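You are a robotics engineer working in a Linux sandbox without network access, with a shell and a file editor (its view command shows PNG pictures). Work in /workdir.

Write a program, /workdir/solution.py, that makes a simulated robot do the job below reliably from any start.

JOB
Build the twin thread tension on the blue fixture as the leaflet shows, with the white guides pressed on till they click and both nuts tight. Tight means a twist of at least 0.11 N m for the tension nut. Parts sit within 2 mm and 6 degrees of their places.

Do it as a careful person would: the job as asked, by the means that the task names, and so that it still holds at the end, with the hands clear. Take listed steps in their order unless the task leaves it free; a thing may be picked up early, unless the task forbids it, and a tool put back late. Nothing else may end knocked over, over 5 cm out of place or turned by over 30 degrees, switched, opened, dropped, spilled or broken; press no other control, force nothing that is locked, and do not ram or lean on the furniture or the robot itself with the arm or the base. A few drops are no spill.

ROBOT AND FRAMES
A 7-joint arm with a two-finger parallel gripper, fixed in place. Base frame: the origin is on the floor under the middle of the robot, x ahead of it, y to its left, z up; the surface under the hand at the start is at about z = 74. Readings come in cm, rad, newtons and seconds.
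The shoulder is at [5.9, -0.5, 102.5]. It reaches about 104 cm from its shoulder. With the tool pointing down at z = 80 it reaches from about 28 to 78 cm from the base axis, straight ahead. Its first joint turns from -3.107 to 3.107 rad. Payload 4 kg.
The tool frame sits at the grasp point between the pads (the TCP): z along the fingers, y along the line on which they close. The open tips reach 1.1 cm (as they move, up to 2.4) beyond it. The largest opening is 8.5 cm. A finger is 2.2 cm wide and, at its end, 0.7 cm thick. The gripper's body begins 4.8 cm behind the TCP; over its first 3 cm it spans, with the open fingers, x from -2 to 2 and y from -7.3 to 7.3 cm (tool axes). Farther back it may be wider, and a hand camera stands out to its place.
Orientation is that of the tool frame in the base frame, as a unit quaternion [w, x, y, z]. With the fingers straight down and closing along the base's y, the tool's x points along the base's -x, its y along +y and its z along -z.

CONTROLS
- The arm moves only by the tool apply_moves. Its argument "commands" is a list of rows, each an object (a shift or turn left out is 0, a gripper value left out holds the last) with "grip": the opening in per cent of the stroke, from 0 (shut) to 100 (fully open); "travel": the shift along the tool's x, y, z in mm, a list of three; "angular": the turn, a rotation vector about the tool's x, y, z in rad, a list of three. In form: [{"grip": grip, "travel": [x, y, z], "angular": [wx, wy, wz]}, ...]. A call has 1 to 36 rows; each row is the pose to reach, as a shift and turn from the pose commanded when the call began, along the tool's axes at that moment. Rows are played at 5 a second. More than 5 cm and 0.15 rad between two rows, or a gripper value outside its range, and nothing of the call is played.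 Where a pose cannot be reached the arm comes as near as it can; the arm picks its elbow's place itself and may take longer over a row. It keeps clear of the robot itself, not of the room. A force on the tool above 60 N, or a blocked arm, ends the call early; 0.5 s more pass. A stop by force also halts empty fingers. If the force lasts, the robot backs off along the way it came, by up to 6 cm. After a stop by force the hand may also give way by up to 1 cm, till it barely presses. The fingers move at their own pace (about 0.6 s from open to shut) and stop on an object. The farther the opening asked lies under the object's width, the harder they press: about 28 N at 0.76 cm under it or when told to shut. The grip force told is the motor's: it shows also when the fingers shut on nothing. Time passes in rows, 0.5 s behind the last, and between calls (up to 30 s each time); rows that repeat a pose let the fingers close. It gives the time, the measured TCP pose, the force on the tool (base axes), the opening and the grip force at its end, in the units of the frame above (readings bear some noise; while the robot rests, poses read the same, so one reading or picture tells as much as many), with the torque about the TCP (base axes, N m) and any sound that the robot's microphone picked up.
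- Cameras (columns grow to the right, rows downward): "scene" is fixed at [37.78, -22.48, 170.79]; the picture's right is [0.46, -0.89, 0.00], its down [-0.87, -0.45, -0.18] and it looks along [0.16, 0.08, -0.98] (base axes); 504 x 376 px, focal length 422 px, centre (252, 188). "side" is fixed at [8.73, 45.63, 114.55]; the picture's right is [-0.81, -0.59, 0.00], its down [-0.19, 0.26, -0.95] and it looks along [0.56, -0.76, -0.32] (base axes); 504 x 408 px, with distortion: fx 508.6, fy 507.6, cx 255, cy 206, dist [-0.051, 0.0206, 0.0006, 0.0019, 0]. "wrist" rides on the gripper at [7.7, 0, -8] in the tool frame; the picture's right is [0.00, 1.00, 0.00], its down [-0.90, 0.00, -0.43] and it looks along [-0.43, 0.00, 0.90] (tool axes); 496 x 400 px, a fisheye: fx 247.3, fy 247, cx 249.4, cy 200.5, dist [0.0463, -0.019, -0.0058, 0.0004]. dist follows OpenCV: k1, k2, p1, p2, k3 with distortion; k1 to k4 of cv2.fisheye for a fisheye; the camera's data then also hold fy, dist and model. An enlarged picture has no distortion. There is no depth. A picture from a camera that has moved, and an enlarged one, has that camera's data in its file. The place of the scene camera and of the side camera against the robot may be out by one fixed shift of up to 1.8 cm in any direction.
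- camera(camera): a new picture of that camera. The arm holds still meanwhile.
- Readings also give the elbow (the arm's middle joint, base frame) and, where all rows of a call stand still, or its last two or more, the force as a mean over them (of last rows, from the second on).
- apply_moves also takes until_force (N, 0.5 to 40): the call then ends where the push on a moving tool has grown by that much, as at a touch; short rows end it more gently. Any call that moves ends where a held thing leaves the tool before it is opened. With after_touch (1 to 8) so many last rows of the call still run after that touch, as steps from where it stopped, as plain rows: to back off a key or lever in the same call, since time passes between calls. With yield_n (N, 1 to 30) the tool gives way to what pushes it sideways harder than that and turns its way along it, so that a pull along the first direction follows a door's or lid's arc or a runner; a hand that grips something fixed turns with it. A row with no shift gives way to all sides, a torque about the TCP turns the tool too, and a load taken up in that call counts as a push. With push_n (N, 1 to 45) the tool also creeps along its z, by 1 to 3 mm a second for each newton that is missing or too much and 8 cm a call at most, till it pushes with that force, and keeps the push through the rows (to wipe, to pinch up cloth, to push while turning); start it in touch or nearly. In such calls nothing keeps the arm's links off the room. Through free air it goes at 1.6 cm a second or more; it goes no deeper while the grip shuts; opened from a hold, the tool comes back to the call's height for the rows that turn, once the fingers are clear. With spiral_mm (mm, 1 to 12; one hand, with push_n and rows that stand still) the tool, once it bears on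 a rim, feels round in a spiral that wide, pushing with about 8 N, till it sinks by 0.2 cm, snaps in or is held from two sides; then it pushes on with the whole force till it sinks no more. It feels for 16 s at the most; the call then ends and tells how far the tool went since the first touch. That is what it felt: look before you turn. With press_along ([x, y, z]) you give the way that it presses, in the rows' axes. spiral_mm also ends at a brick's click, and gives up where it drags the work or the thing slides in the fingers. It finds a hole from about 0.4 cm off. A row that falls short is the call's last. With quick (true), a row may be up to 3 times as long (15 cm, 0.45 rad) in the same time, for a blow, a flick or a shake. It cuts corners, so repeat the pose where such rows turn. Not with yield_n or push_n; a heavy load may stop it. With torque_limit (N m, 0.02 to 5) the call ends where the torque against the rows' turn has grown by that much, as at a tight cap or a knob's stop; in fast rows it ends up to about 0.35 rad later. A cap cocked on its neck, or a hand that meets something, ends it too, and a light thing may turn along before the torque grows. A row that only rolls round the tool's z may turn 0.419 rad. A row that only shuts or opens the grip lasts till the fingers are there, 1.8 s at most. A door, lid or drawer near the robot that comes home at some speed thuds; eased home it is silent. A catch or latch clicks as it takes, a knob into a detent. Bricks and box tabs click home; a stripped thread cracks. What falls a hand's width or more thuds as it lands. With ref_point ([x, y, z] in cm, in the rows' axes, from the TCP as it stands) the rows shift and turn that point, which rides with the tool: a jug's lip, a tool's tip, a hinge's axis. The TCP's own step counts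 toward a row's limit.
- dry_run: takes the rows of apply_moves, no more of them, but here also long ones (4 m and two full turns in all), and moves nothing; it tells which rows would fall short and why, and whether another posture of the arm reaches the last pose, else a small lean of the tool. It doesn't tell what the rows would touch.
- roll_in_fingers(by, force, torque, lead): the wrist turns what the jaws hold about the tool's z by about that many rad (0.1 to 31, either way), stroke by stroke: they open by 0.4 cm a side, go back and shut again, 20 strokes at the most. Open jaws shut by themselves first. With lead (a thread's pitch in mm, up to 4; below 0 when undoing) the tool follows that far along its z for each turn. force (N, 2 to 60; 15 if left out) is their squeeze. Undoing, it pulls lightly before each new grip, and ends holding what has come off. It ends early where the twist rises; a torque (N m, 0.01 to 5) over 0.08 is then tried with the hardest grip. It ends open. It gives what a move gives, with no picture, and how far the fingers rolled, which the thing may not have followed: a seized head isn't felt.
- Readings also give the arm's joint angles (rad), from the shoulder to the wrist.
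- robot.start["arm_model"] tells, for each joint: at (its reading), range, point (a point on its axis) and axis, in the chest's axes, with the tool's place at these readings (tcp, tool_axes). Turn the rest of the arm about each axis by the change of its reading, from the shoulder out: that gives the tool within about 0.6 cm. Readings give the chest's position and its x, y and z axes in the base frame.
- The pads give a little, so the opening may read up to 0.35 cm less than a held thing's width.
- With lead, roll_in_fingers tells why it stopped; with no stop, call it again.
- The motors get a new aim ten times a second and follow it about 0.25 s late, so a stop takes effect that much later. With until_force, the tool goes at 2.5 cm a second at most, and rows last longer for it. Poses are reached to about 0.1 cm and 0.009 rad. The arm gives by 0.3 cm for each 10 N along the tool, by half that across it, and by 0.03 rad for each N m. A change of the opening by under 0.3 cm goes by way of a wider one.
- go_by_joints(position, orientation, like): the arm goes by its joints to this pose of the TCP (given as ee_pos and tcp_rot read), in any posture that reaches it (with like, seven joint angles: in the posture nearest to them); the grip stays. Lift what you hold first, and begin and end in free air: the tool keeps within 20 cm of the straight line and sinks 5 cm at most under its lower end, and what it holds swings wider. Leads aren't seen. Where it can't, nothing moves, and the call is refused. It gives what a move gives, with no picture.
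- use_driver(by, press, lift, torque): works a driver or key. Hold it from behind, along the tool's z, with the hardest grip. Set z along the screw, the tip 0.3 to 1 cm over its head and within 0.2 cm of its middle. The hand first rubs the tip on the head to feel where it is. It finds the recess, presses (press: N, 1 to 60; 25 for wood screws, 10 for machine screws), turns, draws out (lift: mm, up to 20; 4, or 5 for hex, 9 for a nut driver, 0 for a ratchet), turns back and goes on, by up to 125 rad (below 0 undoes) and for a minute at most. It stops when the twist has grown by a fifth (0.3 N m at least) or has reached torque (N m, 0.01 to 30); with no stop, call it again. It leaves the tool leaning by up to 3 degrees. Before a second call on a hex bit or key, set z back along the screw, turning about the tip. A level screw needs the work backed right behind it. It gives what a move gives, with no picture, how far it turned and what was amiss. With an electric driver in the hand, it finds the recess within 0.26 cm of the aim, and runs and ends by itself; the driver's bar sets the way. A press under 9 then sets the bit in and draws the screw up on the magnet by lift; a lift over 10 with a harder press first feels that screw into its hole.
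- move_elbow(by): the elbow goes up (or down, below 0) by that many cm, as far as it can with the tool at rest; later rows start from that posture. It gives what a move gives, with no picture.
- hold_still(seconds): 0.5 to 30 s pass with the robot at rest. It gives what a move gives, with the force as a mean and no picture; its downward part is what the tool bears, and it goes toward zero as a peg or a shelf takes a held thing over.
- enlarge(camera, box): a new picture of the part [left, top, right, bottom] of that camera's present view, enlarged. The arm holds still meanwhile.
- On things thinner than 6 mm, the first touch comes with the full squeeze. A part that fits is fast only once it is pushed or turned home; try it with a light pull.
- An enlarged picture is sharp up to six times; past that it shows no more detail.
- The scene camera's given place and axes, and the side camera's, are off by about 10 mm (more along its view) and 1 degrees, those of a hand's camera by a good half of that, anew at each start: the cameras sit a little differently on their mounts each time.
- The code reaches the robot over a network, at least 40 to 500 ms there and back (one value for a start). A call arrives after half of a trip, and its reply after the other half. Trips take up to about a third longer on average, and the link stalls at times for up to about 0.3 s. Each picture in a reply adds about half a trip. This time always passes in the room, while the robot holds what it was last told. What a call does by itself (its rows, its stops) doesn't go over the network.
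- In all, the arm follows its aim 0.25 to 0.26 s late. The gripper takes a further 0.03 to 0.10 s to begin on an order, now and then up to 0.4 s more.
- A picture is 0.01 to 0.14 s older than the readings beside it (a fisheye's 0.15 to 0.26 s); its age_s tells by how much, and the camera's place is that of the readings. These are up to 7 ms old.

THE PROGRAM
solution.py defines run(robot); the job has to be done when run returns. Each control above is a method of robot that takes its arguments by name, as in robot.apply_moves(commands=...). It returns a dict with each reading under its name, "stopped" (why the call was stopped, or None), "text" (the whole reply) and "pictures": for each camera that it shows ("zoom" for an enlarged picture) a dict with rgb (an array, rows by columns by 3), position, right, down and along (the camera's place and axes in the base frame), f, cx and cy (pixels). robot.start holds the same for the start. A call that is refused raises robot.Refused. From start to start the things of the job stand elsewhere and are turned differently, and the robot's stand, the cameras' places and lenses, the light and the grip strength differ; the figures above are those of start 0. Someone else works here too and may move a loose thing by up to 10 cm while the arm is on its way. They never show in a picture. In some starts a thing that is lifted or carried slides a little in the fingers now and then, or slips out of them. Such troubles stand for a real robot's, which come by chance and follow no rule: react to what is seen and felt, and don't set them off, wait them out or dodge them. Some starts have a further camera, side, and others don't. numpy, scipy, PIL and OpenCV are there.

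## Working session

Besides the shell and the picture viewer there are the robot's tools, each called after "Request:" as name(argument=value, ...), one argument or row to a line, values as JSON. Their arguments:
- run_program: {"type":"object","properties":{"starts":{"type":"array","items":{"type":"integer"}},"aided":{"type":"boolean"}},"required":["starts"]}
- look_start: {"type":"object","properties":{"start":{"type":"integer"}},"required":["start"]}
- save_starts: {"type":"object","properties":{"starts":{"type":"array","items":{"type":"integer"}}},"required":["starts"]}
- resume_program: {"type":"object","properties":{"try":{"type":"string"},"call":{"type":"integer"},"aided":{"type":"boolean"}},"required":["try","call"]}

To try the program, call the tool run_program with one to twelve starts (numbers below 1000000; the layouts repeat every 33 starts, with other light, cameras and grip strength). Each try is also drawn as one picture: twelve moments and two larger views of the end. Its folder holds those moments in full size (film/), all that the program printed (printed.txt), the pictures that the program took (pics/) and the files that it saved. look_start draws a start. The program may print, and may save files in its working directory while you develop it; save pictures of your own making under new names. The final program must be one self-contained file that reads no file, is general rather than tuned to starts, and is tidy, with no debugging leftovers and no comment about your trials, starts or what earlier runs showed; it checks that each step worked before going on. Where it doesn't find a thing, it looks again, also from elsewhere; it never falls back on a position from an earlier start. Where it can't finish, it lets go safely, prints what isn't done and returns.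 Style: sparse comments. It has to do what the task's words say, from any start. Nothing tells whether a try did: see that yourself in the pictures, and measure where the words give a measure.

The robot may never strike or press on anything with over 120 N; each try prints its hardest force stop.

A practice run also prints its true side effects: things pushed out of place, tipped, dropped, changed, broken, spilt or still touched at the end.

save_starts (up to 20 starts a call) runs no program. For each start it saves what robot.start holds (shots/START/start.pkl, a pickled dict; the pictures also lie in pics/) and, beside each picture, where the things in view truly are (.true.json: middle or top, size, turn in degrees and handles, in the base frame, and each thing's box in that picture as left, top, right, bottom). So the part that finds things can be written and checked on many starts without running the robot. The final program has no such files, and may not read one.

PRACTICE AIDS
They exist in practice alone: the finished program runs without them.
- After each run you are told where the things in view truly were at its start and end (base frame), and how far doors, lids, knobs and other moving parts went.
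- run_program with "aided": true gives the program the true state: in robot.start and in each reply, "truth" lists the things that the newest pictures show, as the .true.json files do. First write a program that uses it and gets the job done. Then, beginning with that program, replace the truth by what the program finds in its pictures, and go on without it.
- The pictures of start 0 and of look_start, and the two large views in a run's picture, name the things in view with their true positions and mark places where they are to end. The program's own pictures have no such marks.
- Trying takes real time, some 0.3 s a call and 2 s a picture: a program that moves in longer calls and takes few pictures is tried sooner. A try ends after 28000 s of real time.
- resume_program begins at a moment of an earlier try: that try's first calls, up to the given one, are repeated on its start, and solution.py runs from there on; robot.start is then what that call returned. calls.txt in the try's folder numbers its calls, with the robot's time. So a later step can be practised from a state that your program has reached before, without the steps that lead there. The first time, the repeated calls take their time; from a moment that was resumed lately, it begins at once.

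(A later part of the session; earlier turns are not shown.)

```bash
cd /workdir; cat src/10_view.py src/15_const.py src/16_parts.py src/20_arm.py
```

```text
"""Builds the twin thread tension. Lengths are in cm, angles in rad."""
import copy
import functools
import itertools
from dataclasses import dataclass, field
from typing import NamedTuple

import cv2
import numpy as np
from scipy.optimize import least_squares
from scipy.spatial.transform import Rotation

UP = np.array([0.0, 0.0, 1.0])
LEVEL = np.eye(3)[:2]


def turn(axis, angle):
    return cv2.Rodrigues(angle * np.eye(3)['xyz'.index(axis)])[0]


def pointing_down(yaw=0.0, lean=0.0):
    """Tool axes with the camera towards the robot; lean tips the fingers away from the camera."""
    return turn('z', yaw) @ turn('y', -lean) @ np.diag([-1.0, 1.0, -1.0])


def unit(v):
    return v / np.maximum(np.linalg.norm(v, axis=-1, keepdims=True), 1e-12)


def angle_between(axes, others):
    return Rotation.from_matrix(axes.T @ others).magnitude()


def at_height(point, z):
    return np.array([point[0], point[1], z], float)


def placed(pose, local):
    """Base-frame points of a thing standing at the pose (x, y, z, yaw)."""
    return pose[:3] + np.asarray(local, float) @ turn('z', pose[3]).T


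def relative(pose, points):
    return (points - pose[:3]) @ turn('z', pose[3])


class View:
    """A picture with its camera; mount is the hand camera's correction (shift, turn)."""

    def __init__(self, picture, mount=None):
        self.rgb = np.ascontiguousarray(picture['rgb'][..., :3]).astype(np.float32)
        axes = np.array([picture['right'], picture['down'], picture['along']], float).T
        self.given = np.array(picture['position'], float), Rotation.from_matrix(axes).as_matrix()
        self.focal = np.array([picture['f'], picture.get('fy', picture['f'])], float)
        self.centre = np.array([picture['cx'], picture['cy']], float) - 0.5
        self.fisheye = picture['dist'] if picture.get('model') == 'fisheye' else None
        self.remount(np.zeros(6) if mount is None else mount)

    def remount(self, mount):
        position, axes = self.given
        self.position = position + axes @ mount[:3]
        self.axes = axes @ Rotation.from_rotvec(mount[3:6]).as_matrix()
        return self

    def moved(self, position, axes, mount):
        other = copy.copy(self)
        other.given = position, axes
        return other.remount(mount)

    def project(self, points):
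        c = (np.asarray(points, float) - self.position) @ self.axes
        if self.fisheye is None:
            return c[..., :2] / np.maximum(c[..., 2:], 1e-3) * self.focal + self.centre
        off = np.maximum(np.linalg.norm(c[..., :2], axis=-1, keepdims=True), 1e-9)
        angle = np.minimum(np.arctan2(off, c[..., 2:]), 1.5)
        bent = angle * np.polyval(np.r_[self.fisheye[::-1], 1.0], angle ** 2)
        return c[..., :2] / off * bent * self.focal + self.centre

    def inside(self, uv, margin=1.0):
        h, w = self.rgb.shape[:2]
        ok = (uv[..., 0] > margin) & (uv[..., 0] < w - 1 - margin)
        ok &= (uv[..., 1] > margin) & (uv[..., 1] < h - 1 - margin)
        if self.fisheye is not None:
            ok &= np.linalg.norm(uv - self.centre, axis=-1) < 1.02 * self.focal[0]
        return ok

    def colours(self, points):
        uv = self.project(points)
        return sample(self.rgb, uv), self.inside(uv)


def sample(image, uv):
    flat = uv.reshape(-1, 2).astype(np.float32)
    count = len(flat)
    flat = np.pad(flat, ((0, -count % 512), (0, 0))).reshape(-1, 512, 2)
    got = cv2.remap(image, flat, None, cv2.INTER_LINEAR, borderMode=cv2.BORDER_REPLICATE)
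    return got.reshape(-1, *image.shape[2:])[:count].reshape(uv.shape[:-1] + image.shape[2:])


class Plan:
    """A level grid of points: rows run along x, columns along y."""

    def __init__(self, centre, half, step, yaw=0.0):
        self.centre, self.step, self.axes = np.array(centre, float), step, turn('z', yaw)
        self.half = np.round(np.broadcast_to(half, 2) / step).astype(int)
        self.shape = tuple(2 * self.half + 1)
        self.points = self.point(np.moveaxis(np.indices(self.shape), 0, -1))

    def point(self, cell):
        return self.centre + (np.asarray(cell) - self.half) * self.step @ self.axes[:, :2].T

    def cell(self, point):
        return (np.asarray(point) - self.centre) @ self.axes[:, :2] / self.step + self.half


def summits(score, plan, apart, least):
    """The (value, point) of a map's local maxima, best first."""
    size = 2 * int(apart / plan.step) + 1
    cells = np.argwhere((score >= cv2.dilate(score, np.ones((size, size), np.uint8))) & (score > least))
    return sorted(((score[tuple(cell)], plan.point(cell)) for cell in cells), key=lambda top: -top[0])


TABLE = 74.0
STROKE = 8.5
TIP = 2.44
TAB, BOARD, PEG, BLOCK, PLATE = 0.6, 1.4, 2.4, 2.9, 3.4
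BOARD_HALF, PEG_PITCH = 8.4, 5.6
LEAFLET_HALF, LEAFLET_HEIGHT, LEAFLET_LEAN = 21.5, 30.0, 0.42
PINS = np.array([[-1.9, y, 4.17] for y in (-6.2, 0.0, 6.2)])
STUDS = np.array([[0.9, y, 7.54] for y in (-3.1, 3.1)])
PIN_END, STUD_END = 0.125, 0.2
CARRY = 12.0
SNUG, TIGHT = 0.14, 0.16


class Part(NamedTuple):
    """A round part. Its outline is rings (radius, height, side seen) and flanks (radius, height, radius, height)."""
    name: str
    radius: float
    height: float
    girth: float  # opening that the grip reads on it
    overlap: float  # how far the fingertips reach below its foot
    tint: tuple  # log brightness, blueness and redness against the table
    face: tuple  # radii between which its top shows that tint
    rings: tuple
    flanks: tuple = ()
    body: tuple = ()  # heights and radii of a part that is looked for in any attitude


ALL, NEAR, FAR = (0.0, np.pi), (0.0, 1.35), (np.pi, 1.35)
GUIDE = Part('guide', 0.65, 1.8, 1.27, -0.4, (0.35, -0.05, 0.0), (0.1, 0.4),
             ((0.5, 1.8, ALL), (0.635, 1.58, FAR), (0.635, 1.0, NEAR), (0.645, 0.6, NEAR), (0.625, 0.0, ALL), (0.21, 0.0, ALL)),
             ((0.635, 1.0, 0.635, 1.6), (0.645, 0.05, 0.645, 0.6)),
             ((0.01, 0.6, 0.8, 1.0, 1.6, 1.79), (0.61, 0.63, 0.49, 0.62, 0.62, 0.49)))
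FELT = Part('felt washer', 1.03, 0.35, 2.04, 0.55, (-0.7, -1.25, 1.35), (0.5, 0.85),
            ((1.0, 0.35, ALL), (1.02, 0.02, NEAR), (0.335, 0.35, ALL)))
DISC = Part('tension disc', 1.4, 0.33, 2.69, 0.55, (-0.05, 0.0, 0.0), (0.5, 0.9),
            ((1.4, 0.15, ALL), (0.335, 0.23, ALL)))
CUP = Part('spring cup', 0.97, 0.5, 1.9, 0.5, (-1.4, 0.08, -0.02), (0.5, 0.8),
           ((0.965, 0.5, FAR), (0.955, 0.03, NEAR), (0.34, 0.41, ALL)))
SPRING = Part('spring', 0.88, 1.4, 1.69, 0.5, (-0.35, -0.08, 0.03), (0.35, 0.58),
              ((0.62, 1.27, FAR), (0.82, 0.02, NEAR), (0.485, 1.19, ALL)), ((0.86, 0.07, 0.64, 1.22),))
WASHER = Part('stop washer', 0.84, 0.3, 1.62, 0.55, (-0.47, -1.22, 0.24), (0.48, 0.7),
              ((0.835, 0.3, ALL), (0.83, 0.0, NEAR), (0.335, 0.3, ALL)))
NUT = Part('nut', 1.09, 1.35, 2.07, 0.3, (0.34, -0.3, 0.04), (0.48, 0.78),
           ((0.9, 1.35, ALL), (1.085, 0.1, NEAR), (0.33, 1.35, ALL)), ((1.06, 0.1, 1.06, 1.2),))
WOOD = np.array([-0.15, -0.6, 0.22])
STACK = ((FELT, 0.0), (DISC, 0.35), (DISC, 0.68), (CUP, 1.0), (SPRING, 1.4), (WASHER, 2.8), (NUT, 3.1))


@dataclass(eq=False)
class Item:
    """A part with its foot and axis, in the base frame or, while held, in the tool frame."""
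    part: Part
    foot: np.ndarray
    axis: np.ndarray
    pegged: bool = False
    failed: list = field(default_factory=list)

    @property
    def middle(self):
        return self.foot + self.axis * self.part.height / 2

    @property
    def half_height(self):
        return abs(self.axis[2]) * self.part.height / 2 + np.hypot(*self.axis[:2]) * self.part.radius

    def turned(self, axis):
        return Item(self.part, self.middle - axis * self.part.height / 2, axis)


class Trouble(Exception):
    """A step did not work."""


class Slipped(Trouble):
    """The part has left the fingers."""


class Askew(Trouble):
    """The part sits so in the fingers that it cannot be put on its post."""


class Arm:
    """Moves the tool to poses in the base frame and takes the hand camera's pictures."""

    def __init__(self, robot):
        self.robot = robot
        self.mount = np.zeros(6)
        self.heard = ''
        self.held = None
        self.camera_poses = []
        self.note(robot.start)
        self.first_view = self.view(robot.start['pictures']['wrist'])
        self.side = -1.0 if self.reply['joint angles'][6] > 0 else 1.0
        model = robot.start['arm_model']
        shoulder, elbow, wrist = np.array(model['point'])[[1, 3, 5]]
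        self.shoulder = shoulder + robot.start['chest position']
        self.span = np.linalg.norm(elbow - shoulder) + np.linalg.norm(wrist - elbow)
        self.hand = np.linalg.norm(wrist - model['tcp'])

    def note(self, reply):
        self.reply = reply
        self.position = np.array(reply['ee_pos'], float)
        self.axes = Rotation.from_quat(np.roll(reply['tcp_rot'], -1)).as_matrix()
        self.width = reply['grip_width']
        self.stopped = reply['stopped'] or ''
        self.heard += ''.join(line for line in reply['text'].splitlines() if line.startswith('heard'))
        if self.held and self.width < self.held.part.girth - 0.3:
            name, self.held = self.held.part.name, None
            raise Slipped(f'the {name} slipped out of the fingers')

    def at(self, local):
        return self.position + self.axes @ local

    def bearing(self, point):
        return np.arctan2(point[1] - self.shoulder[1], point[0] - self.shoulder[0])

    def facing(self, point, twist=0.0, lean=0.0):
        """Tool axes over a point; a twist of 0 has the camera on the robot's side and the last joint just off its limit."""
        return pointing_down(self.bearing(point) + (0.4 + twist) * self.side, lean)

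    def twist(self, position, axes):
        yaw = np.arctan2(-axes[0, 1], axes[1, 1])
        return ((yaw - self.bearing(position)) * self.side + 0.2) % (2 * np.pi) - 0.6

    def reaches(self, position, axes):
        return np.linalg.norm(position - self.hand * axes[:, 2] - self.shoulder) < 0.955 * self.span

    def row(self, position, axes, width=None):
        row = {'travel': (10 * self.axes.T @ (position - self.position)).tolist(),
               'angular': Rotation.from_matrix(self.axes.T @ axes).as_rotvec().tolist()}
        if width is not None:
            row['grip'] = float(np.clip(width / STROKE * 100, 0, 100))
        return row

    def follow(self, legs, width=None, step=3.5, hold=0, **options):
        """Runs through (position, axes) legs; axes of None keep the orientation."""
        poses, here, before = [], self.position, self.axes
        for position, axes in legs:
            axes = before if axes is None else axes
            swing = Rotation.from_matrix(before.T @ axes).as_rotvec()
            count = int(max(np.linalg.norm(position - here) / step, np.linalg.norm(swing) / 0.13)) + 1
            for part in np.arange(1, count + 1) / count:
                poses.append((here + part * (position - here), before @ Rotation.from_rotvec(part * swing).as_matrix()))
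            here, before = position, axes
        poses += poses[-1:] * hold
        for first in range(0, len(poses), 36):
            rows = [self.row(*pose, width) for pose in poses[first:first + 36]]
            self.note(self.robot.apply_moves(commands=rows, **options))
            if self.stopped:
                break

    def move(self, position, axes=None, **options):
        self.follow([(position, axes)], **options)

    def shift(self, by, **options):
        self.move(self.position + by, **options)

    def arrived(self, position, axes):
        return np.linalg.norm(position - self.position) < 1.5 and angle_between(axes, self.axes) < 0.08

    def feel(self, reach):
        """Feels round for a hole and presses down lightly."""
        self.note(self.robot.apply_moves(commands=[{}] * 3, push_n=5, spiral_mm=10 * reach, press_along=(-self.axes[2]).tolist()))

    def screw(self, by, torque):
        """Turns the nut between the fingers; True once it resists with the torque."""
        self.note(self.robot.roll_in_fingers(by=by, torque=torque, lead=1.0))
        return 'rose to the torque' in self.stopped

    def unwind(self, position, axes):
        """Goes by the joints to a pose, with the elbow up and the wrist within its range."""
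        like = [self.bearing(position), 0.5, 0.0, 1.4, 0.0, 1.25, -2.74 * self.side]
        quaternion = np.roll(Rotation.from_matrix(axes).as_quat(), 1)
        try:
            self.note(self.robot.go_by_joints(position=position.tolist(), orientation=quaternion.tolist(), like=like))
        except self.robot.Refused:
            self.move(position, axes)

    def grip(self, width, hold=0):
        self.note(self.robot.apply_moves(commands=[self.row(self.position, self.axes, width)] * (1 + hold)))

    def steer(self, local, target, tolerance):
        """Corrects until a point of the tool stands at the target; the joints stick and slip by about 1 mm."""
        for attempt in range(12):
            error = target - self.at(local)
            if np.linalg.norm(error[:2]) < tolerance * (1 + 0.1 * attempt) and abs(error[2]) < 0.12:
                break
            self.shift(error * 0.85, hold=1, step=0.3, until_force=4)

    def view(self, picture):
        view = View(picture, self.mount)
        self.camera_poses.append(self.axes.T @ np.c_[view.given[0] - self.position, view.given[1]])
        mean = np.mean(self.camera_poses, axis=0)
        self.camera = mean[:, 0], Rotation.from_matrix(mean[:, 1:]).as_matrix()
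        return view

    def rest(self):
        self.note(self.robot.hold_still(seconds=0.5))

    def look(self):
        self.rest()
        return self.view(self.robot.camera(camera='wrist')['pictures']['wrist'])

    def zoom(self, point, radius):
        """An enlarged view that shows a ball of this radius round the point."""
        self.rest()
        lens = self.first_view.moved(self.at(self.camera[0]), self.axes @ self.camera[1], self.mount)
        uv = lens.project(point + radius * np.array([[1, 0], [0, 1], [-1, 0], [0, -1]]) @ lens.axes[:, :2].T)
        middle, half = uv.mean(0), max(np.ptp(uv, axis=0).max() / 2, 40)
        size = np.array(lens.rgb.shape[1::-1])
        box = np.r_[np.clip(middle - half, 0, size - 40), np.clip(middle + half, 40, size)].astype(int).tolist()
        return self.view(self.robot.enlarge(camera='wrist', box=box)['pictures']['zoom'])

    def zoom_in_hand(self, local, radius):
        """An enlarged view, placed in the tool frame."""
        return self.zoom(self.at(local), radius).moved(*self.camera, self.mount)
```

```bash
cd /workdir; cat src/60_job.py
```

```text
class Grasp(NamedTuple):
    axes: np.ndarray
    foot: np.ndarray  # where the part's foot is to lie in the tool frame
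    girth: float
    opening: float


GRASP_CHOICES = sorted(
    (0.3 * abs(twist) + 0.5 * (twist < -0.2) + 1.5 * abs(lean) + 0.3 * (lean < 0) + 1.4 * aside ** 2 + 1.5 * (1 - play) + 2 * higher,
     twist, lean, aside, play, higher)
    for twist in np.arange(-3, 38) * 0.15 for lean in np.arange(-4, 6) * 0.12
    for aside in (0.0, -0.45, 0.45, -0.7, 0.7) for play in (1.0, 0.55) for higher in (0.0, 0.3))
MOST_LEAN = 1.25
NUDGES = np.array([(0, 0), (0, 0), (1, 0), (-1, 0), (0, 0), (2, 0), (-2, 0), (0, 1), (0, -1)]) * 0.1


def overhang(axes, foot):
    """How far the lowest corner of the fingertips hangs below a point of the tool."""
    return max(axes[2] @ (foot - [x, 0, TIP]) for x in (-1.1, 1.1))


def righting_lean(axis):
    """The hand's lean that sets upright a part held with this axis."""
    return np.arctan2(-axis[0], -axis[2])


def endwise(axis):
    return abs(axis[1]) > 0.5


def fits_post(axis):
    return -0.4 < righting_lean(axis) < 0.75 and not endwise(axis)


def can_stand(axis):
    return -MOST_LEAN - 0.4 < righting_lean(axis) < 0.6 and not endwise(axis)


def detour(middle, axis):
    """The cost of the turns that a part held like this still needs before it can go on a post."""
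    if fits_post(axis):
        return 0.0
    return 1.0 + 1.5 * max(middle[0] + 0.45, 0) if can_stand(axis) else 3.5 + 1.5 * endwise(axis)


class Job:
    def __init__(self, robot):
        self.arm = Arm(robot)
        self.scout = Scout(self.arm)
        self.steps = [(GUIDE, pin, 0.0) for pin in range(3)] + [(part, stud, rise) for part, rise in STACK for stud in (3, 4)]

    @property
    def bench(self):
        return self.scout.bench

    def hover(self, foot, grasp):
        return at_height(foot - grasp.axes @ grasp.foot, self.bench.table + CARRY)

    def rise(self):
        arm = self.arm
        arm.move(at_height(arm.position, max(arm.position[2], self.bench.table + CARRY)), step=1.5)

    def plan_grasp(self, item):
        """(cost, grasp) of the plainest grasp that is within reach, keeps off all neighbours and is unlike the failed ones."""
        arm, bench, part, best = self.arm, self.bench, item.part, (np.inf, None)
        room = max(item.middle[2] - bench.ground(item.middle), item.half_height) - min(0.17, 0.2 * part.height)
        for cost, twist, lean, aside, play, higher in GRASP_CHOICES:
            if cost >= best[0]:
                break
            axes = arm.facing(item.foot, twist, lean)
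            axis = axes.T @ item.axis
            middle = np.array([aside, 0, TIP - part.overlap - part.height / 2 + higher])
            middle[2] += max(overhang(axes, middle) - room, 0) / np.cos(lean)
            girth = part.height if endwise(axis) else part.girth
            grasp = Grasp(axes, middle - axis * part.height / 2, girth, girth + play)
            cost += detour(middle, axis) + 0.7 * sum(angle_between(axes, old.axes) < 0.2 for old in item.failed)
            square = not 0.08 < abs(axis[1]) < 0.997
            if square and middle[2] < TIP + 0.05 and cost < best[0] and arm.reaches(self.hover(item.foot, grasp), axes):
                gap = bench.clearance(item.middle + (hand_points(grasp.opening) - middle) @ axes.T, but=item)
                cost += 6 * max(0.45 - gap, 0) + 20 * max(0.1 - gap, 0)
                if cost < best[0]:
                    best = cost, grasp
        if best[1] is None:
            raise Trouble(f'the {part.name} is out of reach')
        return best

    def choose(self, part, post):
        """The part of this kind to take next: one that hangs on the post, else the easiest."""
        if not self.bench.stock(part):
            self.scout.search(part, post)
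        if not self.bench.stock(part):
            raise Trouble(f'no {part.name} is in sight')

        def effort(item):
            distance = np.linalg.norm((item.foot - post)[:2])
            return distance > 2, self.plan_grasp(item)[0] + 0.01 * distance
        return min(self.bench.stock(part), key=effort)

    def pick(self, item):
        """Takes the item up; False if it was not where it had been seen or would not be gripped."""
        arm, scout = self.arm, self.scout
        if item.pegged:
            grasp = self.plan_grasp(item)[1]
            there = scout.measure(item, [(self.hover(item.foot, grasp), grasp.axes)], grasp.opening)
        else:
            there = scout.measure(item, scout.viewpoints(item), 5.0)
        if not there:
            self.bench.items.remove(item)
            self.bench.misses.append(item.middle)
            scout.search(item.part, item.foot)
            return False
        grasp = self.plan_grasp(item)[1]
        if not item.pegged:
            scout.travel(self.hover(item.foot, grasp), grasp.axes, width=grasp.opening)
        for rise in (item.part.height + item.part.overlap + 0.8, 0.0):
            target = item.foot + rise * UP
            arm.move(target - grasp.axes @ grasp.foot, grasp.axes, width=grasp.opening, step=0.5 if rise else 0.3, until_force=5)
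            if arm.stopped:
                break
            arm.steer(grasp.foot, target, 0.1)
        foot = arm.axes.T @ (item.foot - arm.position)
        foot[1] = grasp.foot[1]
        if np.linalg.norm(foot - grasp.foot) < 0.4:
            arm.grip(0.0, hold=1)
        if abs(arm.width - grasp.girth) > 0.2:
            item.failed.append(grasp)
            arm.grip(grasp.opening)
            self.rise()
            return False
        self.bench.items.remove(item)
        axis = arm.axes.T @ item.axis
        arm.held = Item(item.part, foot, axis if endwise(axis) else unit(axis * [1, 0, 1]))
        arm.shift(1.4 * UP, step=0.35)
        return True

    def let_go(self):
        arm = self.arm
        arm.held = None
        arm.grip(min(arm.width + 0.7, STROKE))

    def put_down(self, twist=0.0, lean=0.0):
        """Lays whatever the fingers hold on a free spot of the table; gives the part where it was let go, if known."""
        arm, bench, held = self.arm, self.bench, self.arm.held
        hand = hand_points(5.0) - [0, 0, TIP]

        def space(spot):
            gap = bench.clearance(spot + UP + hand @ arm.facing(spot, twist, lean).T)
            return min(gap, 3) - 0.15 * abs(np.linalg.norm((spot - arm.shoulder)[:2]) - 40)
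        spot = max(placed(bench.fixture, np.pad(lattice(9, 3) - [16, 0], ((0, 0), (0, 1)))), key=space)
        axes = arm.facing(spot, twist, lean)
        self.scout.travel(spot + CARRY * UP, arm.facing(spot, twist))
        arm.move(spot + 6 * UP - TIP * axes[:, 2], axes)
        arm.move(spot + 2.5 * UP - TIP * axes[:, 2], step=0.5, until_force=3)
        if not arm.stopped:
            arm.shift(-3 * UP, step=0.12, until_force=2)
        item = held and Item(held.part, arm.at(held.foot), arm.axes @ held.axis)
        self.let_go()
        self.rise()
        arm.move(arm.position, arm.facing(spot, twist))
        return item

    def turn_over(self):
        """Stands the held part on the table or, where the hand cannot lean that far, lays it there for a better grip."""
        self.measure_held()
        axis = self.arm.held.axis
        lean = righting_lean(axis)
        if not can_stand(axis):
            lean = 0.0 if endwise(axis) else (lean + np.pi / 2 + 2) % np.pi - 2
        item = self.put_down(1.2 if lean < -0.5 else 0.0, np.clip(lean, -MOST_LEAN, 0.6))
        self.bench.items.append(item.turned(UP if item.axis[2] > 0.85 else unit(item.axis * [1, 1, 0])))

    def upright(self, post):
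        """Tool axes in which the held part stands upright at the post."""
        held = self.arm.held
        if not fits_post(held.axis):
            raise Askew(f'the {held.part.name} sits askew in the fingers')
        return self.arm.facing(post, 0.0, righting_lean(held.axis))

    def measure_held(self):
        """Finds the part between the fingers, also if it has slid or turned."""
        held = self.arm.held
        if endwise(held.axis):
            return
        edges = Edges(self.arm.zoom_in_hand(held.middle, 2.3), held.middle)
        score, foot = place_outline(edges, held.part, held.foot, held.axis, LEVEL, 0.12)
        best = (score + 0.06, foot, held.axis)
        for tilt in (np.arange(-39, 40) if held.part.body else np.arange(-4, 5)) * 0.08:
            guess = held.turned(turn('y', tilt) @ held.axis)
            score, foot = place_outline(edges, held.part, guess.foot * [1, 0, 1], guess.axis, np.eye(3)[[0, 2]], 1.2)
            best = max(best, (score - 0.15 * min(abs(tilt), 0.6), foot, guess.axis), key=lambda fit: fit[0])
        _, held.foot, held.axis = best
        held.foot[1] = np.clip(held.foot[1], -0.04, 0.04)
        return best[0]

    def thread(self, post, depth):
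        """Lowers the held part over the post until its foot is about so far below the tip."""
        arm, held = self.arm, self.arm.held
        axes = self.upright(post)
        self.scout.travel(at_height(post - axes @ held.foot, self.bench.table + CARRY), axes)
        for nudge in NUDGES:
            self.measure_held()
            axes = self.upright(post)
            aim = post + nudge @ unit(axes[:, :2].T * [1, 1, 0])
            arm.move(aim + 0.5 * UP - axes @ held.foot, axes, step=0.4, hold=1, until_force=3)
            arm.steer(held.foot, aim + 0.28 * UP, 0.05)
            arm.shift(aim - min(depth, 0.6) * UP - arm.at(held.foot), step=0.08, until_force=3)
            if depth > 0.6 and not arm.stopped:
                arm.shift(aim - depth * UP - arm.at(held.foot), step=0.25, until_force=5)
            if arm.stopped:
                arm.feel(min(0.35 * held.part.radius, 0.4))
            off = arm.at(held.foot) - post
            if np.linalg.norm(off[:2]) < 0.35 and off[2] < -0.6 * depth:
                return
            arm.shift((0.9 - min(off[2], 0)) * UP, step=0.5)
        raise Trouble(f'the {held.part.name} does not go over its post')

    def press_guide(self, pin, seat):
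        arm = self.arm
        arm.heard = ''
        for _ in range(3):
            self.thread(pin, 0.45)
            for force in (8, 14):
                if 'snap' not in arm.heard:
                    arm.shift(seat - 0.35 * UP - arm.at(arm.held.foot), step=0.08, until_force=force)
            if 'snap' in arm.heard:
                break
        self.let_go()
        return 'snap' in arm.heard

    def slide_on(self, stud, seat):
        self.thread(stud, max(stud[2] - seat[2] - overhang(self.upright(stud), self.arm.held.foot) - 0.2, 1.0))
        self.let_go()
        return True

    def screw_on(self, stud, seat):
        arm, nut = self.arm, self.arm.held
        self.thread(stud, 0.5)
        foot, local = at_height(stud, arm.at(nut.foot)[2]), np.array([0, 0, TIP - NUT.overlap])
        axes = arm.facing(stud)
        if np.linalg.norm(nut.foot - local) > 0.15 or abs(nut.axis[0]) > 0.03:
            self.let_go()
            arm.move(foot - axes @ local, axes, step=0.3, hold=1)
            arm.steer(local, foot, 0.05)
        arm.held = None
        snug = any(arm.screw(31, SNUG) for _ in range(5))
        if snug:
            arm.screw(0.5, TIGHT)
        arm.shift(12 * UP, step=1.5)
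        arm.unwind(arm.position, axes)
        return snug

    def fit(self, part, post, rise):
        """Brings a part to its seat on the post, and takes it up again if it is not seen sitting there."""
        arm, bench, scout = self.arm, self.bench, self.scout
        seat = at_height(post, bench.table + PLATE + rise)
        fasten = {GUIDE: self.press_guide, NUT: self.screw_on}.get(part, self.slide_on)
        for _ in range(15):
            item = self.choose(part, post)
            try:
                if not self.pick(item):
                    continue
                try:
                    fast = fasten(post, seat)
                except Askew:
                    self.turn_over()
                    continue
            except Slipped:
                fast = part not in (GUIDE, NUT)
                if arm.width > 0.15:
                    self.put_down()
            near = arm.position
            self.rise()
            item = scout.on_post(part, post, seat)
            if item is None:
                scout.search(part, near)
            elif fast and item.foot[2] < seat[2] + 0.17:
                bench.fitted.append(item)
                return
            else:
                bench.items.append(item)
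        raise Trouble(f'no {part.name} could be brought to its seat')

    def build(self):
        self.scout.survey()
        while self.steps:
            part, post, rise = self.steps[0]
            self.fit(part, self.bench.posts[post], rise)
            self.steps.pop(0)

    def withdraw(self):
        if self.arm.held:
            self.put_down()
        self.arm.move(at_height(self.arm.position, max(self.arm.position[2], TABLE + 2 * CARRY)), step=1.5)


def run(robot):
    job = Job(robot)
    try:
        job.build()
        print('The twin thread tension is built: the guides have clicked and both nuts are tight.')
    except (Trouble, robot.Refused) as trouble:
        print(f'Not done, as {trouble}. Still to be fitted:', ', '.join(part.name for part, _, _ in job.steps))
    job.withdraw()
```

```bash
cd /workdir; cat src/30_find.py src/32_outline.py src/35_calib.py
```

```text
def tint(rgb):
    """Log brightness, blueness and redness."""
    logs = np.log(rgb + 8.0)
    return np.stack([logs.mean(-1), logs[..., 2] - logs[..., 0], logs[..., 0] - logs[..., 1]], -1)


def tints(rgb, valid):
    """The three tints against the table, which fills most of a wide view."""
    values = tint(rgb)
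    plain = valid & (values[..., 0] > np.percentile(values[valid][:, 0], 35))
    return np.moveaxis(values - np.median(values[plain], axis=0), -1, 0)


def ramp(value, low, high):
    return np.clip((value - low) / (high - low), 0, 1)


def share(mask):
    return mask / mask.sum()


def weigh(layer, weights):
    return cv2.filter2D(layer.astype(np.float32), -1, weights.astype(np.float32), borderType=cv2.BORDER_CONSTANT)


def match(layers, plan, template, size, yaws):
    """Best (score, place, yaw) of a template, a function of local x and y that weighs each layer."""
    reach = int(size / plan.step)
    cells = np.moveaxis(np.mgrid[-reach:reach + 1, -reach:reach + 1], 0, -1) * plan.step
    best = (-np.inf, None, None)
    for yaw in yaws:
        local = cells @ (plan.axes.T @ turn('z', yaw))[:2, :2]
        score = sum(map(weigh, layers, template(local[..., 0], local[..., 1])))
        cell = np.unravel_index(score.argmax(), score.shape)
        if score[cell] > best[0]:
            best = score[cell], plan.point(cell), yaw
    return best


def fixture_template(x, y):
    plate = (abs(x) < 3.0) & (abs(y) < 7.5)
    block = (abs(x) < 4.2) & (abs(y) < 9.3)
    around = (abs(x) < 7.0) & (abs(y) < 11.0) & ~block
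    return share(block & ~plate) - 0.5 * share(plate) - 0.5 * share(around), share(plate) - share(around)


def find_fixture(view):
    """(score, pose) of the blue block with its dark plate; a pose is x, y, table height and yaw."""
    plan = Plan(at_height(view.position + [12, 0, 0], TABLE + BLOCK), (38, 58), 0.3)
    rgb, valid = view.colours(plan.points)
    light, blue, _ = tints(rgb, valid)
    layers = ramp(blue, 0.15, 0.4) * valid, ramp(-light, 0.3, 0.7) * valid * 0.5
    score, place, yaw = match(layers, plan, fixture_template, 12.5, np.radians(np.arange(-88, 92, 4)))
    return score, np.r_[place[:2], TABLE, yaw]


def board_template(x, y):
    out = np.maximum(abs(x), abs(y)) - BOARD_HALF
    return [share(ramp(out, 0.1, -0.1) * (out > -1.2)) - share(ramp(out, -0.1, 0.1) * (out < 1.2))]


def find_boards(view, table):
    """(score, pose) of each wooden board that is wholly in view."""
    plan = Plan(at_height(view.position + [14, 0, 0], table + BOARD / 2), (32, 42), 0.2)
    rgb, valid = view.colours(plan.points)
    wood, boards = np.where(valid, ramp(-tints(rgb, valid)[1], 0.3, 0.55), 0.5), []
    for _ in range(2):
        yaw = match([wood], plan, board_template, 14, np.radians(np.arange(-45, 45, 5)))[2]
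        score, place, yaw = match([wood], plan, board_template, 14, yaw + np.radians(np.arange(-3, 3.1, 1)))
        wood[np.linalg.norm(plan.points - place, axis=-1) < 11] = 0
        if score > 0.65:
            boards.append((score, np.r_[place[:2], table, yaw]))
    return boards


def leaflet_template(x, y):
    return [share(ramp(abs(x), 0.3, 0.0) * (abs(y) < LEAFLET_HALF))]


def find_leaflet(view, fixture):
    """(score, pose) of the white lower edge of the leaflet, which leans back behind the fixture."""
    plan = Plan(placed(fixture, [22, 0, 0]), (20, 42), 0.2, fixture[3])
    rgb, valid = view.colours(plan.points)
    light = tints(rgb, valid)[0]
    front = np.max([np.roll(light, rows, 0) for rows in range(2, 10)], axis=0)
    edge = np.where(valid, ramp(np.roll(light, -2, 0) - front, 0.0, 0.2), 0.3)
    score, place, yaw = match([edge], plan, leaflet_template, 23, fixture[3] + np.radians(np.arange(-30, 31, 1)))
    return score, np.r_[place, yaw]


def outline(part, axis, eye):
    """Points and tangents of the edges seen from the direction eye, relative to the part's foot."""
    front = unit(eye - axis * (eye @ axis) + 1e-6)
    side = np.cross(axis, front)
    points, tangents = [], []
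    for radius, height, (middle, half) in part.rings:
        count = int(6 + 9 * half * radius ** 0.5)
        angle = middle + half * np.linspace(-1, 1, 2 * count + 1)[1::2, None]
        points.append(height * axis + radius * (np.cos(angle) * front + np.sin(angle) * side))
        tangents.append(np.cos(angle) * side - np.sin(angle) * front)
    for low_radius, low, high_radius, high in part.flanks:
        for sign in (-1, 1):
            start, end = low * axis + sign * low_radius * side, high * axis + sign * high_radius * side
            count = int(1 + 8 * (high - low) * abs(eye @ front))
            points.append(start + (np.arange(count)[:, None] + 0.5) / count * (end - start))
            tangents.append(np.tile(unit(end - start), (count, 1)))
    points, tangents = np.vstack(points), np.vstack(tangents)
    if not part.body:
        return points, tangents
    rays = points[:, None] + np.linspace(0.08, 1.5, 12)[:, None] * eye
    hidden = (np.linalg.norm(np.cross(rays, axis), axis=-1) < np.interp(rays @ axis, *part.body, -1, -1)).any(1)
    return points[~hidden], tangents[~hidden]


class Edges:
    """The thin edges of a view, each with its doubled direction, at a rough and a fine blur."""

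    def __init__(self, view, near):
        self.view = view
        self.scale = view.focal[0] / ((near - view.position) @ view.axes[:, 2])
        image = cv2.GaussianBlur(np.sqrt(view.rgb + 12), (0, 0), max(0.9, 0.016 * self.scale))
        gx, gy = cv2.Sobel(image, cv2.CV_32F, 1, 0), cv2.Sobel(image, cv2.CV_32F, 0, 1)
        doubled = np.dstack([(gx * gx - gy * gy).sum(-1), 2 * (gx * gy).sum(-1)])
        power = np.linalg.norm(doubled, axis=-1) + 1e-9
        across = 0.5 * np.arctan2(doubled[..., 1], doubled[..., 0])
        step = np.dstack([np.cos(across), np.sin(across)])
        pixels = np.dstack(np.indices(power.shape)[::-1])
        ridge = (power >= sample(power, pixels + step)) & (power > sample(power, pixels - step))
        thin = doubled * (ridge / (power + 0.15 + 12 * np.percentile(power, 30)))[..., None]
        self.fields = {blur: cv2.GaussianBlur(thin, (0, 0), max(0.9, blur * self.scale)) * 2.5 * max(0.9, blur * self.scale)
                       for blur in (0.05, 0.02)}

    def score(self, part, feet, axis, blur=0.02):
        """How well the part's outline fits at each of the feet, from 0 to about 1."""
        middle = feet.mean(0)
        points, tangents = outline(part, axis, unit(self.view.position - middle))
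        way = unit(self.view.project(middle + points + 0.01 * tangents) - self.view.project(middle + points))
        wanted = np.stack([way[:, 1] ** 2 - way[:, 0] ** 2, -2 * way[:, 0] * way[:, 1]], -1)
        uv = self.view.project(feet[:, None] + points)
        agree = np.clip((sample(self.fields[blur], uv) * wanted).sum(-1), -0.2, 1) * self.view.inside(uv)
        return agree.mean(-1)


def lattice(reach, step):
    ticks = np.arange(-round(reach / step), round(reach / step) + 1) * step
    return np.stack(np.meshgrid(ticks, ticks), -1).reshape(-1, 2)


def place_outline(edges, part, guess, axis, plane, reach):
    """Best (score, foot) within reach of the guess, shifting along the plane's two rows."""
    feet = guess + lattice(reach, 0.06) @ plane
    rough, best = edges.score(part, feet, axis, 0.05), (-1.0, guess)
    for _ in range(3):
        foot = feet[rough.argmax()]
        rough[np.linalg.norm(feet - foot, axis=1) < 0.15] = -1
        near = foot + lattice(0.07, 0.01) @ plane
        fine = edges.score(part, near, axis)
        if fine.max() > best[0]:
            best = fine.max(), near[fine.argmax()]
    return best


def doubt(axis):
    """How much better than upright a part must fit to be taken as lying, on its head or leaning."""
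    return 0.04 * (axis[2] < 0.999) + 0.1 * (0.01 < abs(axis[2]) < 0.999)


def find_axis(seen, item, reach):
    """The axis at which the item's outline fits the views best."""
    def rough(axis):
        feet = item.turned(axis).foot + lattice(reach, 0.09) @ LEVEL
        return np.mean([edges.score(item.part, feet, axis, 0.05).max() for edges in seen]) - doubt(axis)

    def fine(axis):
        return np.mean([place_outline(edges, item.part, item.turned(axis).foot, axis, LEVEL, reach)[0] for edges in seen]) - doubt(axis)

    def climb(axis):
        for step in (0.14, 0.07):
            across = unit(np.cross(axis, UP))
            ways = 0, across, -across, np.cross(axis, across), np.cross(across, axis)
            axis = max((unit(axis + step * way) for way in ways), key=fine)
        return axis
    if not item.part.body or fine(UP) > 0.62:
        return UP
    axes = [turn('z', yaw) @ turn('y', tilt)[:, 2] for tilt in np.arange(1, 6) * np.pi / 8 for yaw in np.arange(0, 6.2, 0.26 / np.sin(tilt))]
    return max([UP, -UP] + [climb(axis) for axis in sorted(axes, key=rough)[-3:]], key=fine)


def polish(seen, item, ways, reach):
    """Best (score, foot) over several views, climbing along the given ways from the item's foot."""
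    def score(feet):
        return np.mean([edges.score(item.part, feet, item.axis) for edges in seen], axis=0)
    foot = item.foot
    for scale in (1.0, 0.3, 0.1):
        for way, far in zip(ways, reach):
            feet = foot + np.outer(np.linspace(-1, 1, 41) * max(far * scale, min(far, 0.06)), way)
            foot = feet[score(feet).argmax()]
    return score(foot[None])[0], foot


def face_tint(view, item):
    """Median tint of the ring round the part's hole."""
    angle = np.linspace(0, 2 * np.pi, 24, endpoint=False)[:, None]
    across = unit(np.cross(item.axis, view.position - item.foot))
    ring = np.cos(angle) * across + np.sin(angle) * np.cross(item.axis, across)
    points = item.foot + item.part.height * item.axis + np.multiply.outer(np.linspace(*item.part.face, 4), ring)
    return np.median(tint(view.colours(points)[0]), axis=(0, 1))


def right_hue(view, item):
    return np.abs(face_tint(view, item) - item.part.tint)[1:].max() < 0.55


def pegs(board):
    return placed(board, [[i * PEG_PITCH, j * PEG_PITCH, PEG] for i in (-1, 0, 1) for j in (-1, 0, 1)])


def read_board(view, board):
    """The parts on a board's pegs, told apart by outline and by colour against the wood."""
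    edges, items = Edges(view, board[:3]), []
    rgb, valid = view.colours(Plan(placed(board, [0, 0, BOARD]), 7.5, 0.3, board[3]).points)
    table = np.median(tint(rgb[valid]), axis=0) - WOOD
    for peg in pegs(board):
        best = (0.25, None)
        for part in (FELT, DISC, CUP, SPRING, WASHER, NUT):
            score, foot = place_outline(edges, part, peg, UP, LEVEL, 0.6)
            item = Item(part, foot, UP, pegged=True)
            score -= np.linalg.norm((face_tint(view, item) - table - part.tint) * [0.4, 1, 1])
            if score > best[0]:
                best = score, item
        if best[1]:
            items.append(best[1])
    return items


def peak(score):
    """Place of a map's highest value, to a fraction of a cell."""
    i, j = np.unravel_index(score[1:-1, 1:-1].argmax(), np.subtract(score.shape, 2))
    near = score[i:i + 3, j:j + 3].astype(float)
    shift = [0.5 * (a - c) / min(a - 2 * b + c, -1e-9) for a, b, c in (near[:, 1], near[1])]
    return np.array([i + 1, j + 1]) + np.clip(shift, -1, 1), near[1, 1]


def find_tip(view, guess, radius, reach):
    """The flat round end of a pin or stud near the guess: (pixel, score), or None out of view."""
    plan = Plan(guess, reach + radius + 0.08, 0.01)
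    rgb, valid = view.colours(plan.points)
    if not valid.all():
        return None
    grey = cv2.GaussianBlur(rgb.mean(-1), (0, 0), 1.0)
    gx, gy = cv2.Sobel(grey, cv2.CV_32F, 0, 1), cv2.Sobel(grey, cv2.CV_32F, 1, 0)
    slope = np.hypot(gx, gy) + 1e-6
    edge = slope / (slope + 20)
    size = int(radius * 100) + 6
    x, y = np.mgrid[-size:size + 1, -size:size + 1].astype(np.float32)
    away, angle, facing = np.hypot(x, y), np.arctan2(y, x), np.arctan2(gy, gx)
    ring = share(np.exp(-0.5 * (away - radius * 100) ** 2))
    score = cv2.filter2D(edge, -1, ring - 2 * share(away < radius * 100 - 4).astype(np.float32))
    for wave in (np.cos, np.sin):
        score += cv2.filter2D(edge * wave(2 * facing), -1, ring * wave(2 * angle))
    cell, best = peak(score[size:-size, size:-size])
    return view.project(plan.point(cell + size)), best


def find_pins(view, fixture):
    """Rough pixels of the three bright pins in a row on the dark plate, or None."""
    plan = Plan(posts(fixture)[1], (2.8, 9.0), 0.04, fixture[3])
    rgb, valid = view.colours(plan.points)
    grey = np.log(rgb.mean(-1) + 20)
    ring = np.uint8(np.hypot(*np.mgrid[-13:14, -13:14]).round() == 13)
    dots = (cv2.GaussianBlur(grey, (0, 0), 2.5) - cv2.dilate(cv2.GaussianBlur(grey, (0, 0), 1.5), ring)) * valid
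    spots = sorted(summits(dots, plan, 0.5, 0.08)[:10], key=lambda spot: plan.cell(spot[1])[1])
    best = (0.0, None)
    for trio in itertools.combinations(spots, 3):
        contrasts, (first, middle, last) = zip(*trio)
        even = np.linalg.norm(first + last - 2 * middle) < 0.8 and abs((last - first) @ plan.axes[:, 1] - 12.4) < 1.8
        if even and min(contrasts) > best[0]:
            best = min(contrasts), view.project([first, middle, last])
    return best[1]


def posts(fixture):
    """Tips of the three pins and two studs for a fixture pose (x, y, table height, yaw)."""
    return placed(fixture, np.vstack([PINS, STUDS]))


def adjust(sightings, mount, fixture):
    """Camera mount and fixture pose that best explain (view, post, pixel) sightings, and the misfit."""
    def misfit(x):
        tips = posts(x[6:])
        errors = [(view.remount(x[:6]).project(tips[post]) - pixel) / view.focal * np.linalg.norm(tips[post] - view.position)
                  for view, post, pixel in sightings]
        return np.r_[np.ravel(errors), x[:3] * 0.01, x[3:6] * 0.6]
    fit = least_squares(misfit, np.r_[mount, fixture], loss='soft_l1', f_scale=0.015)
    return fit.x[:6], fit.x[6:], np.median(np.abs(misfit(fit.x)[:-6]))


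def sight_posts(views, mount, fixture, reach):
    sightings = []
    for view in views:
        for post, tip in enumerate(posts(fixture)):
            found = find_tip(view.remount(mount), tip, PIN_END if post < 3 else STUD_END, reach)
            if found and found[1] > 0.25:
                sightings.append((view, post, found[0]))
    return sightings


def sight_pins(views, mount, fixture):
    found = [(view, find_pins(view.remount(mount), fixture)) for view in views]
    return [(view, post, pixel) for view, pixels in found if pixels is not None for post, pixel in enumerate(pixels)]


def refine(views, mount, fixture):
    for reach in (0.2, 0.08):
        sightings = sight_posts(views, mount, fixture, reach)
        if len(sightings) < 2 * len(views):
            raise Trouble('the pins and studs of the fixture do not show')
        mount, fixture, misfit = adjust(sightings, mount, fixture)
    return mount, fixture, misfit
```

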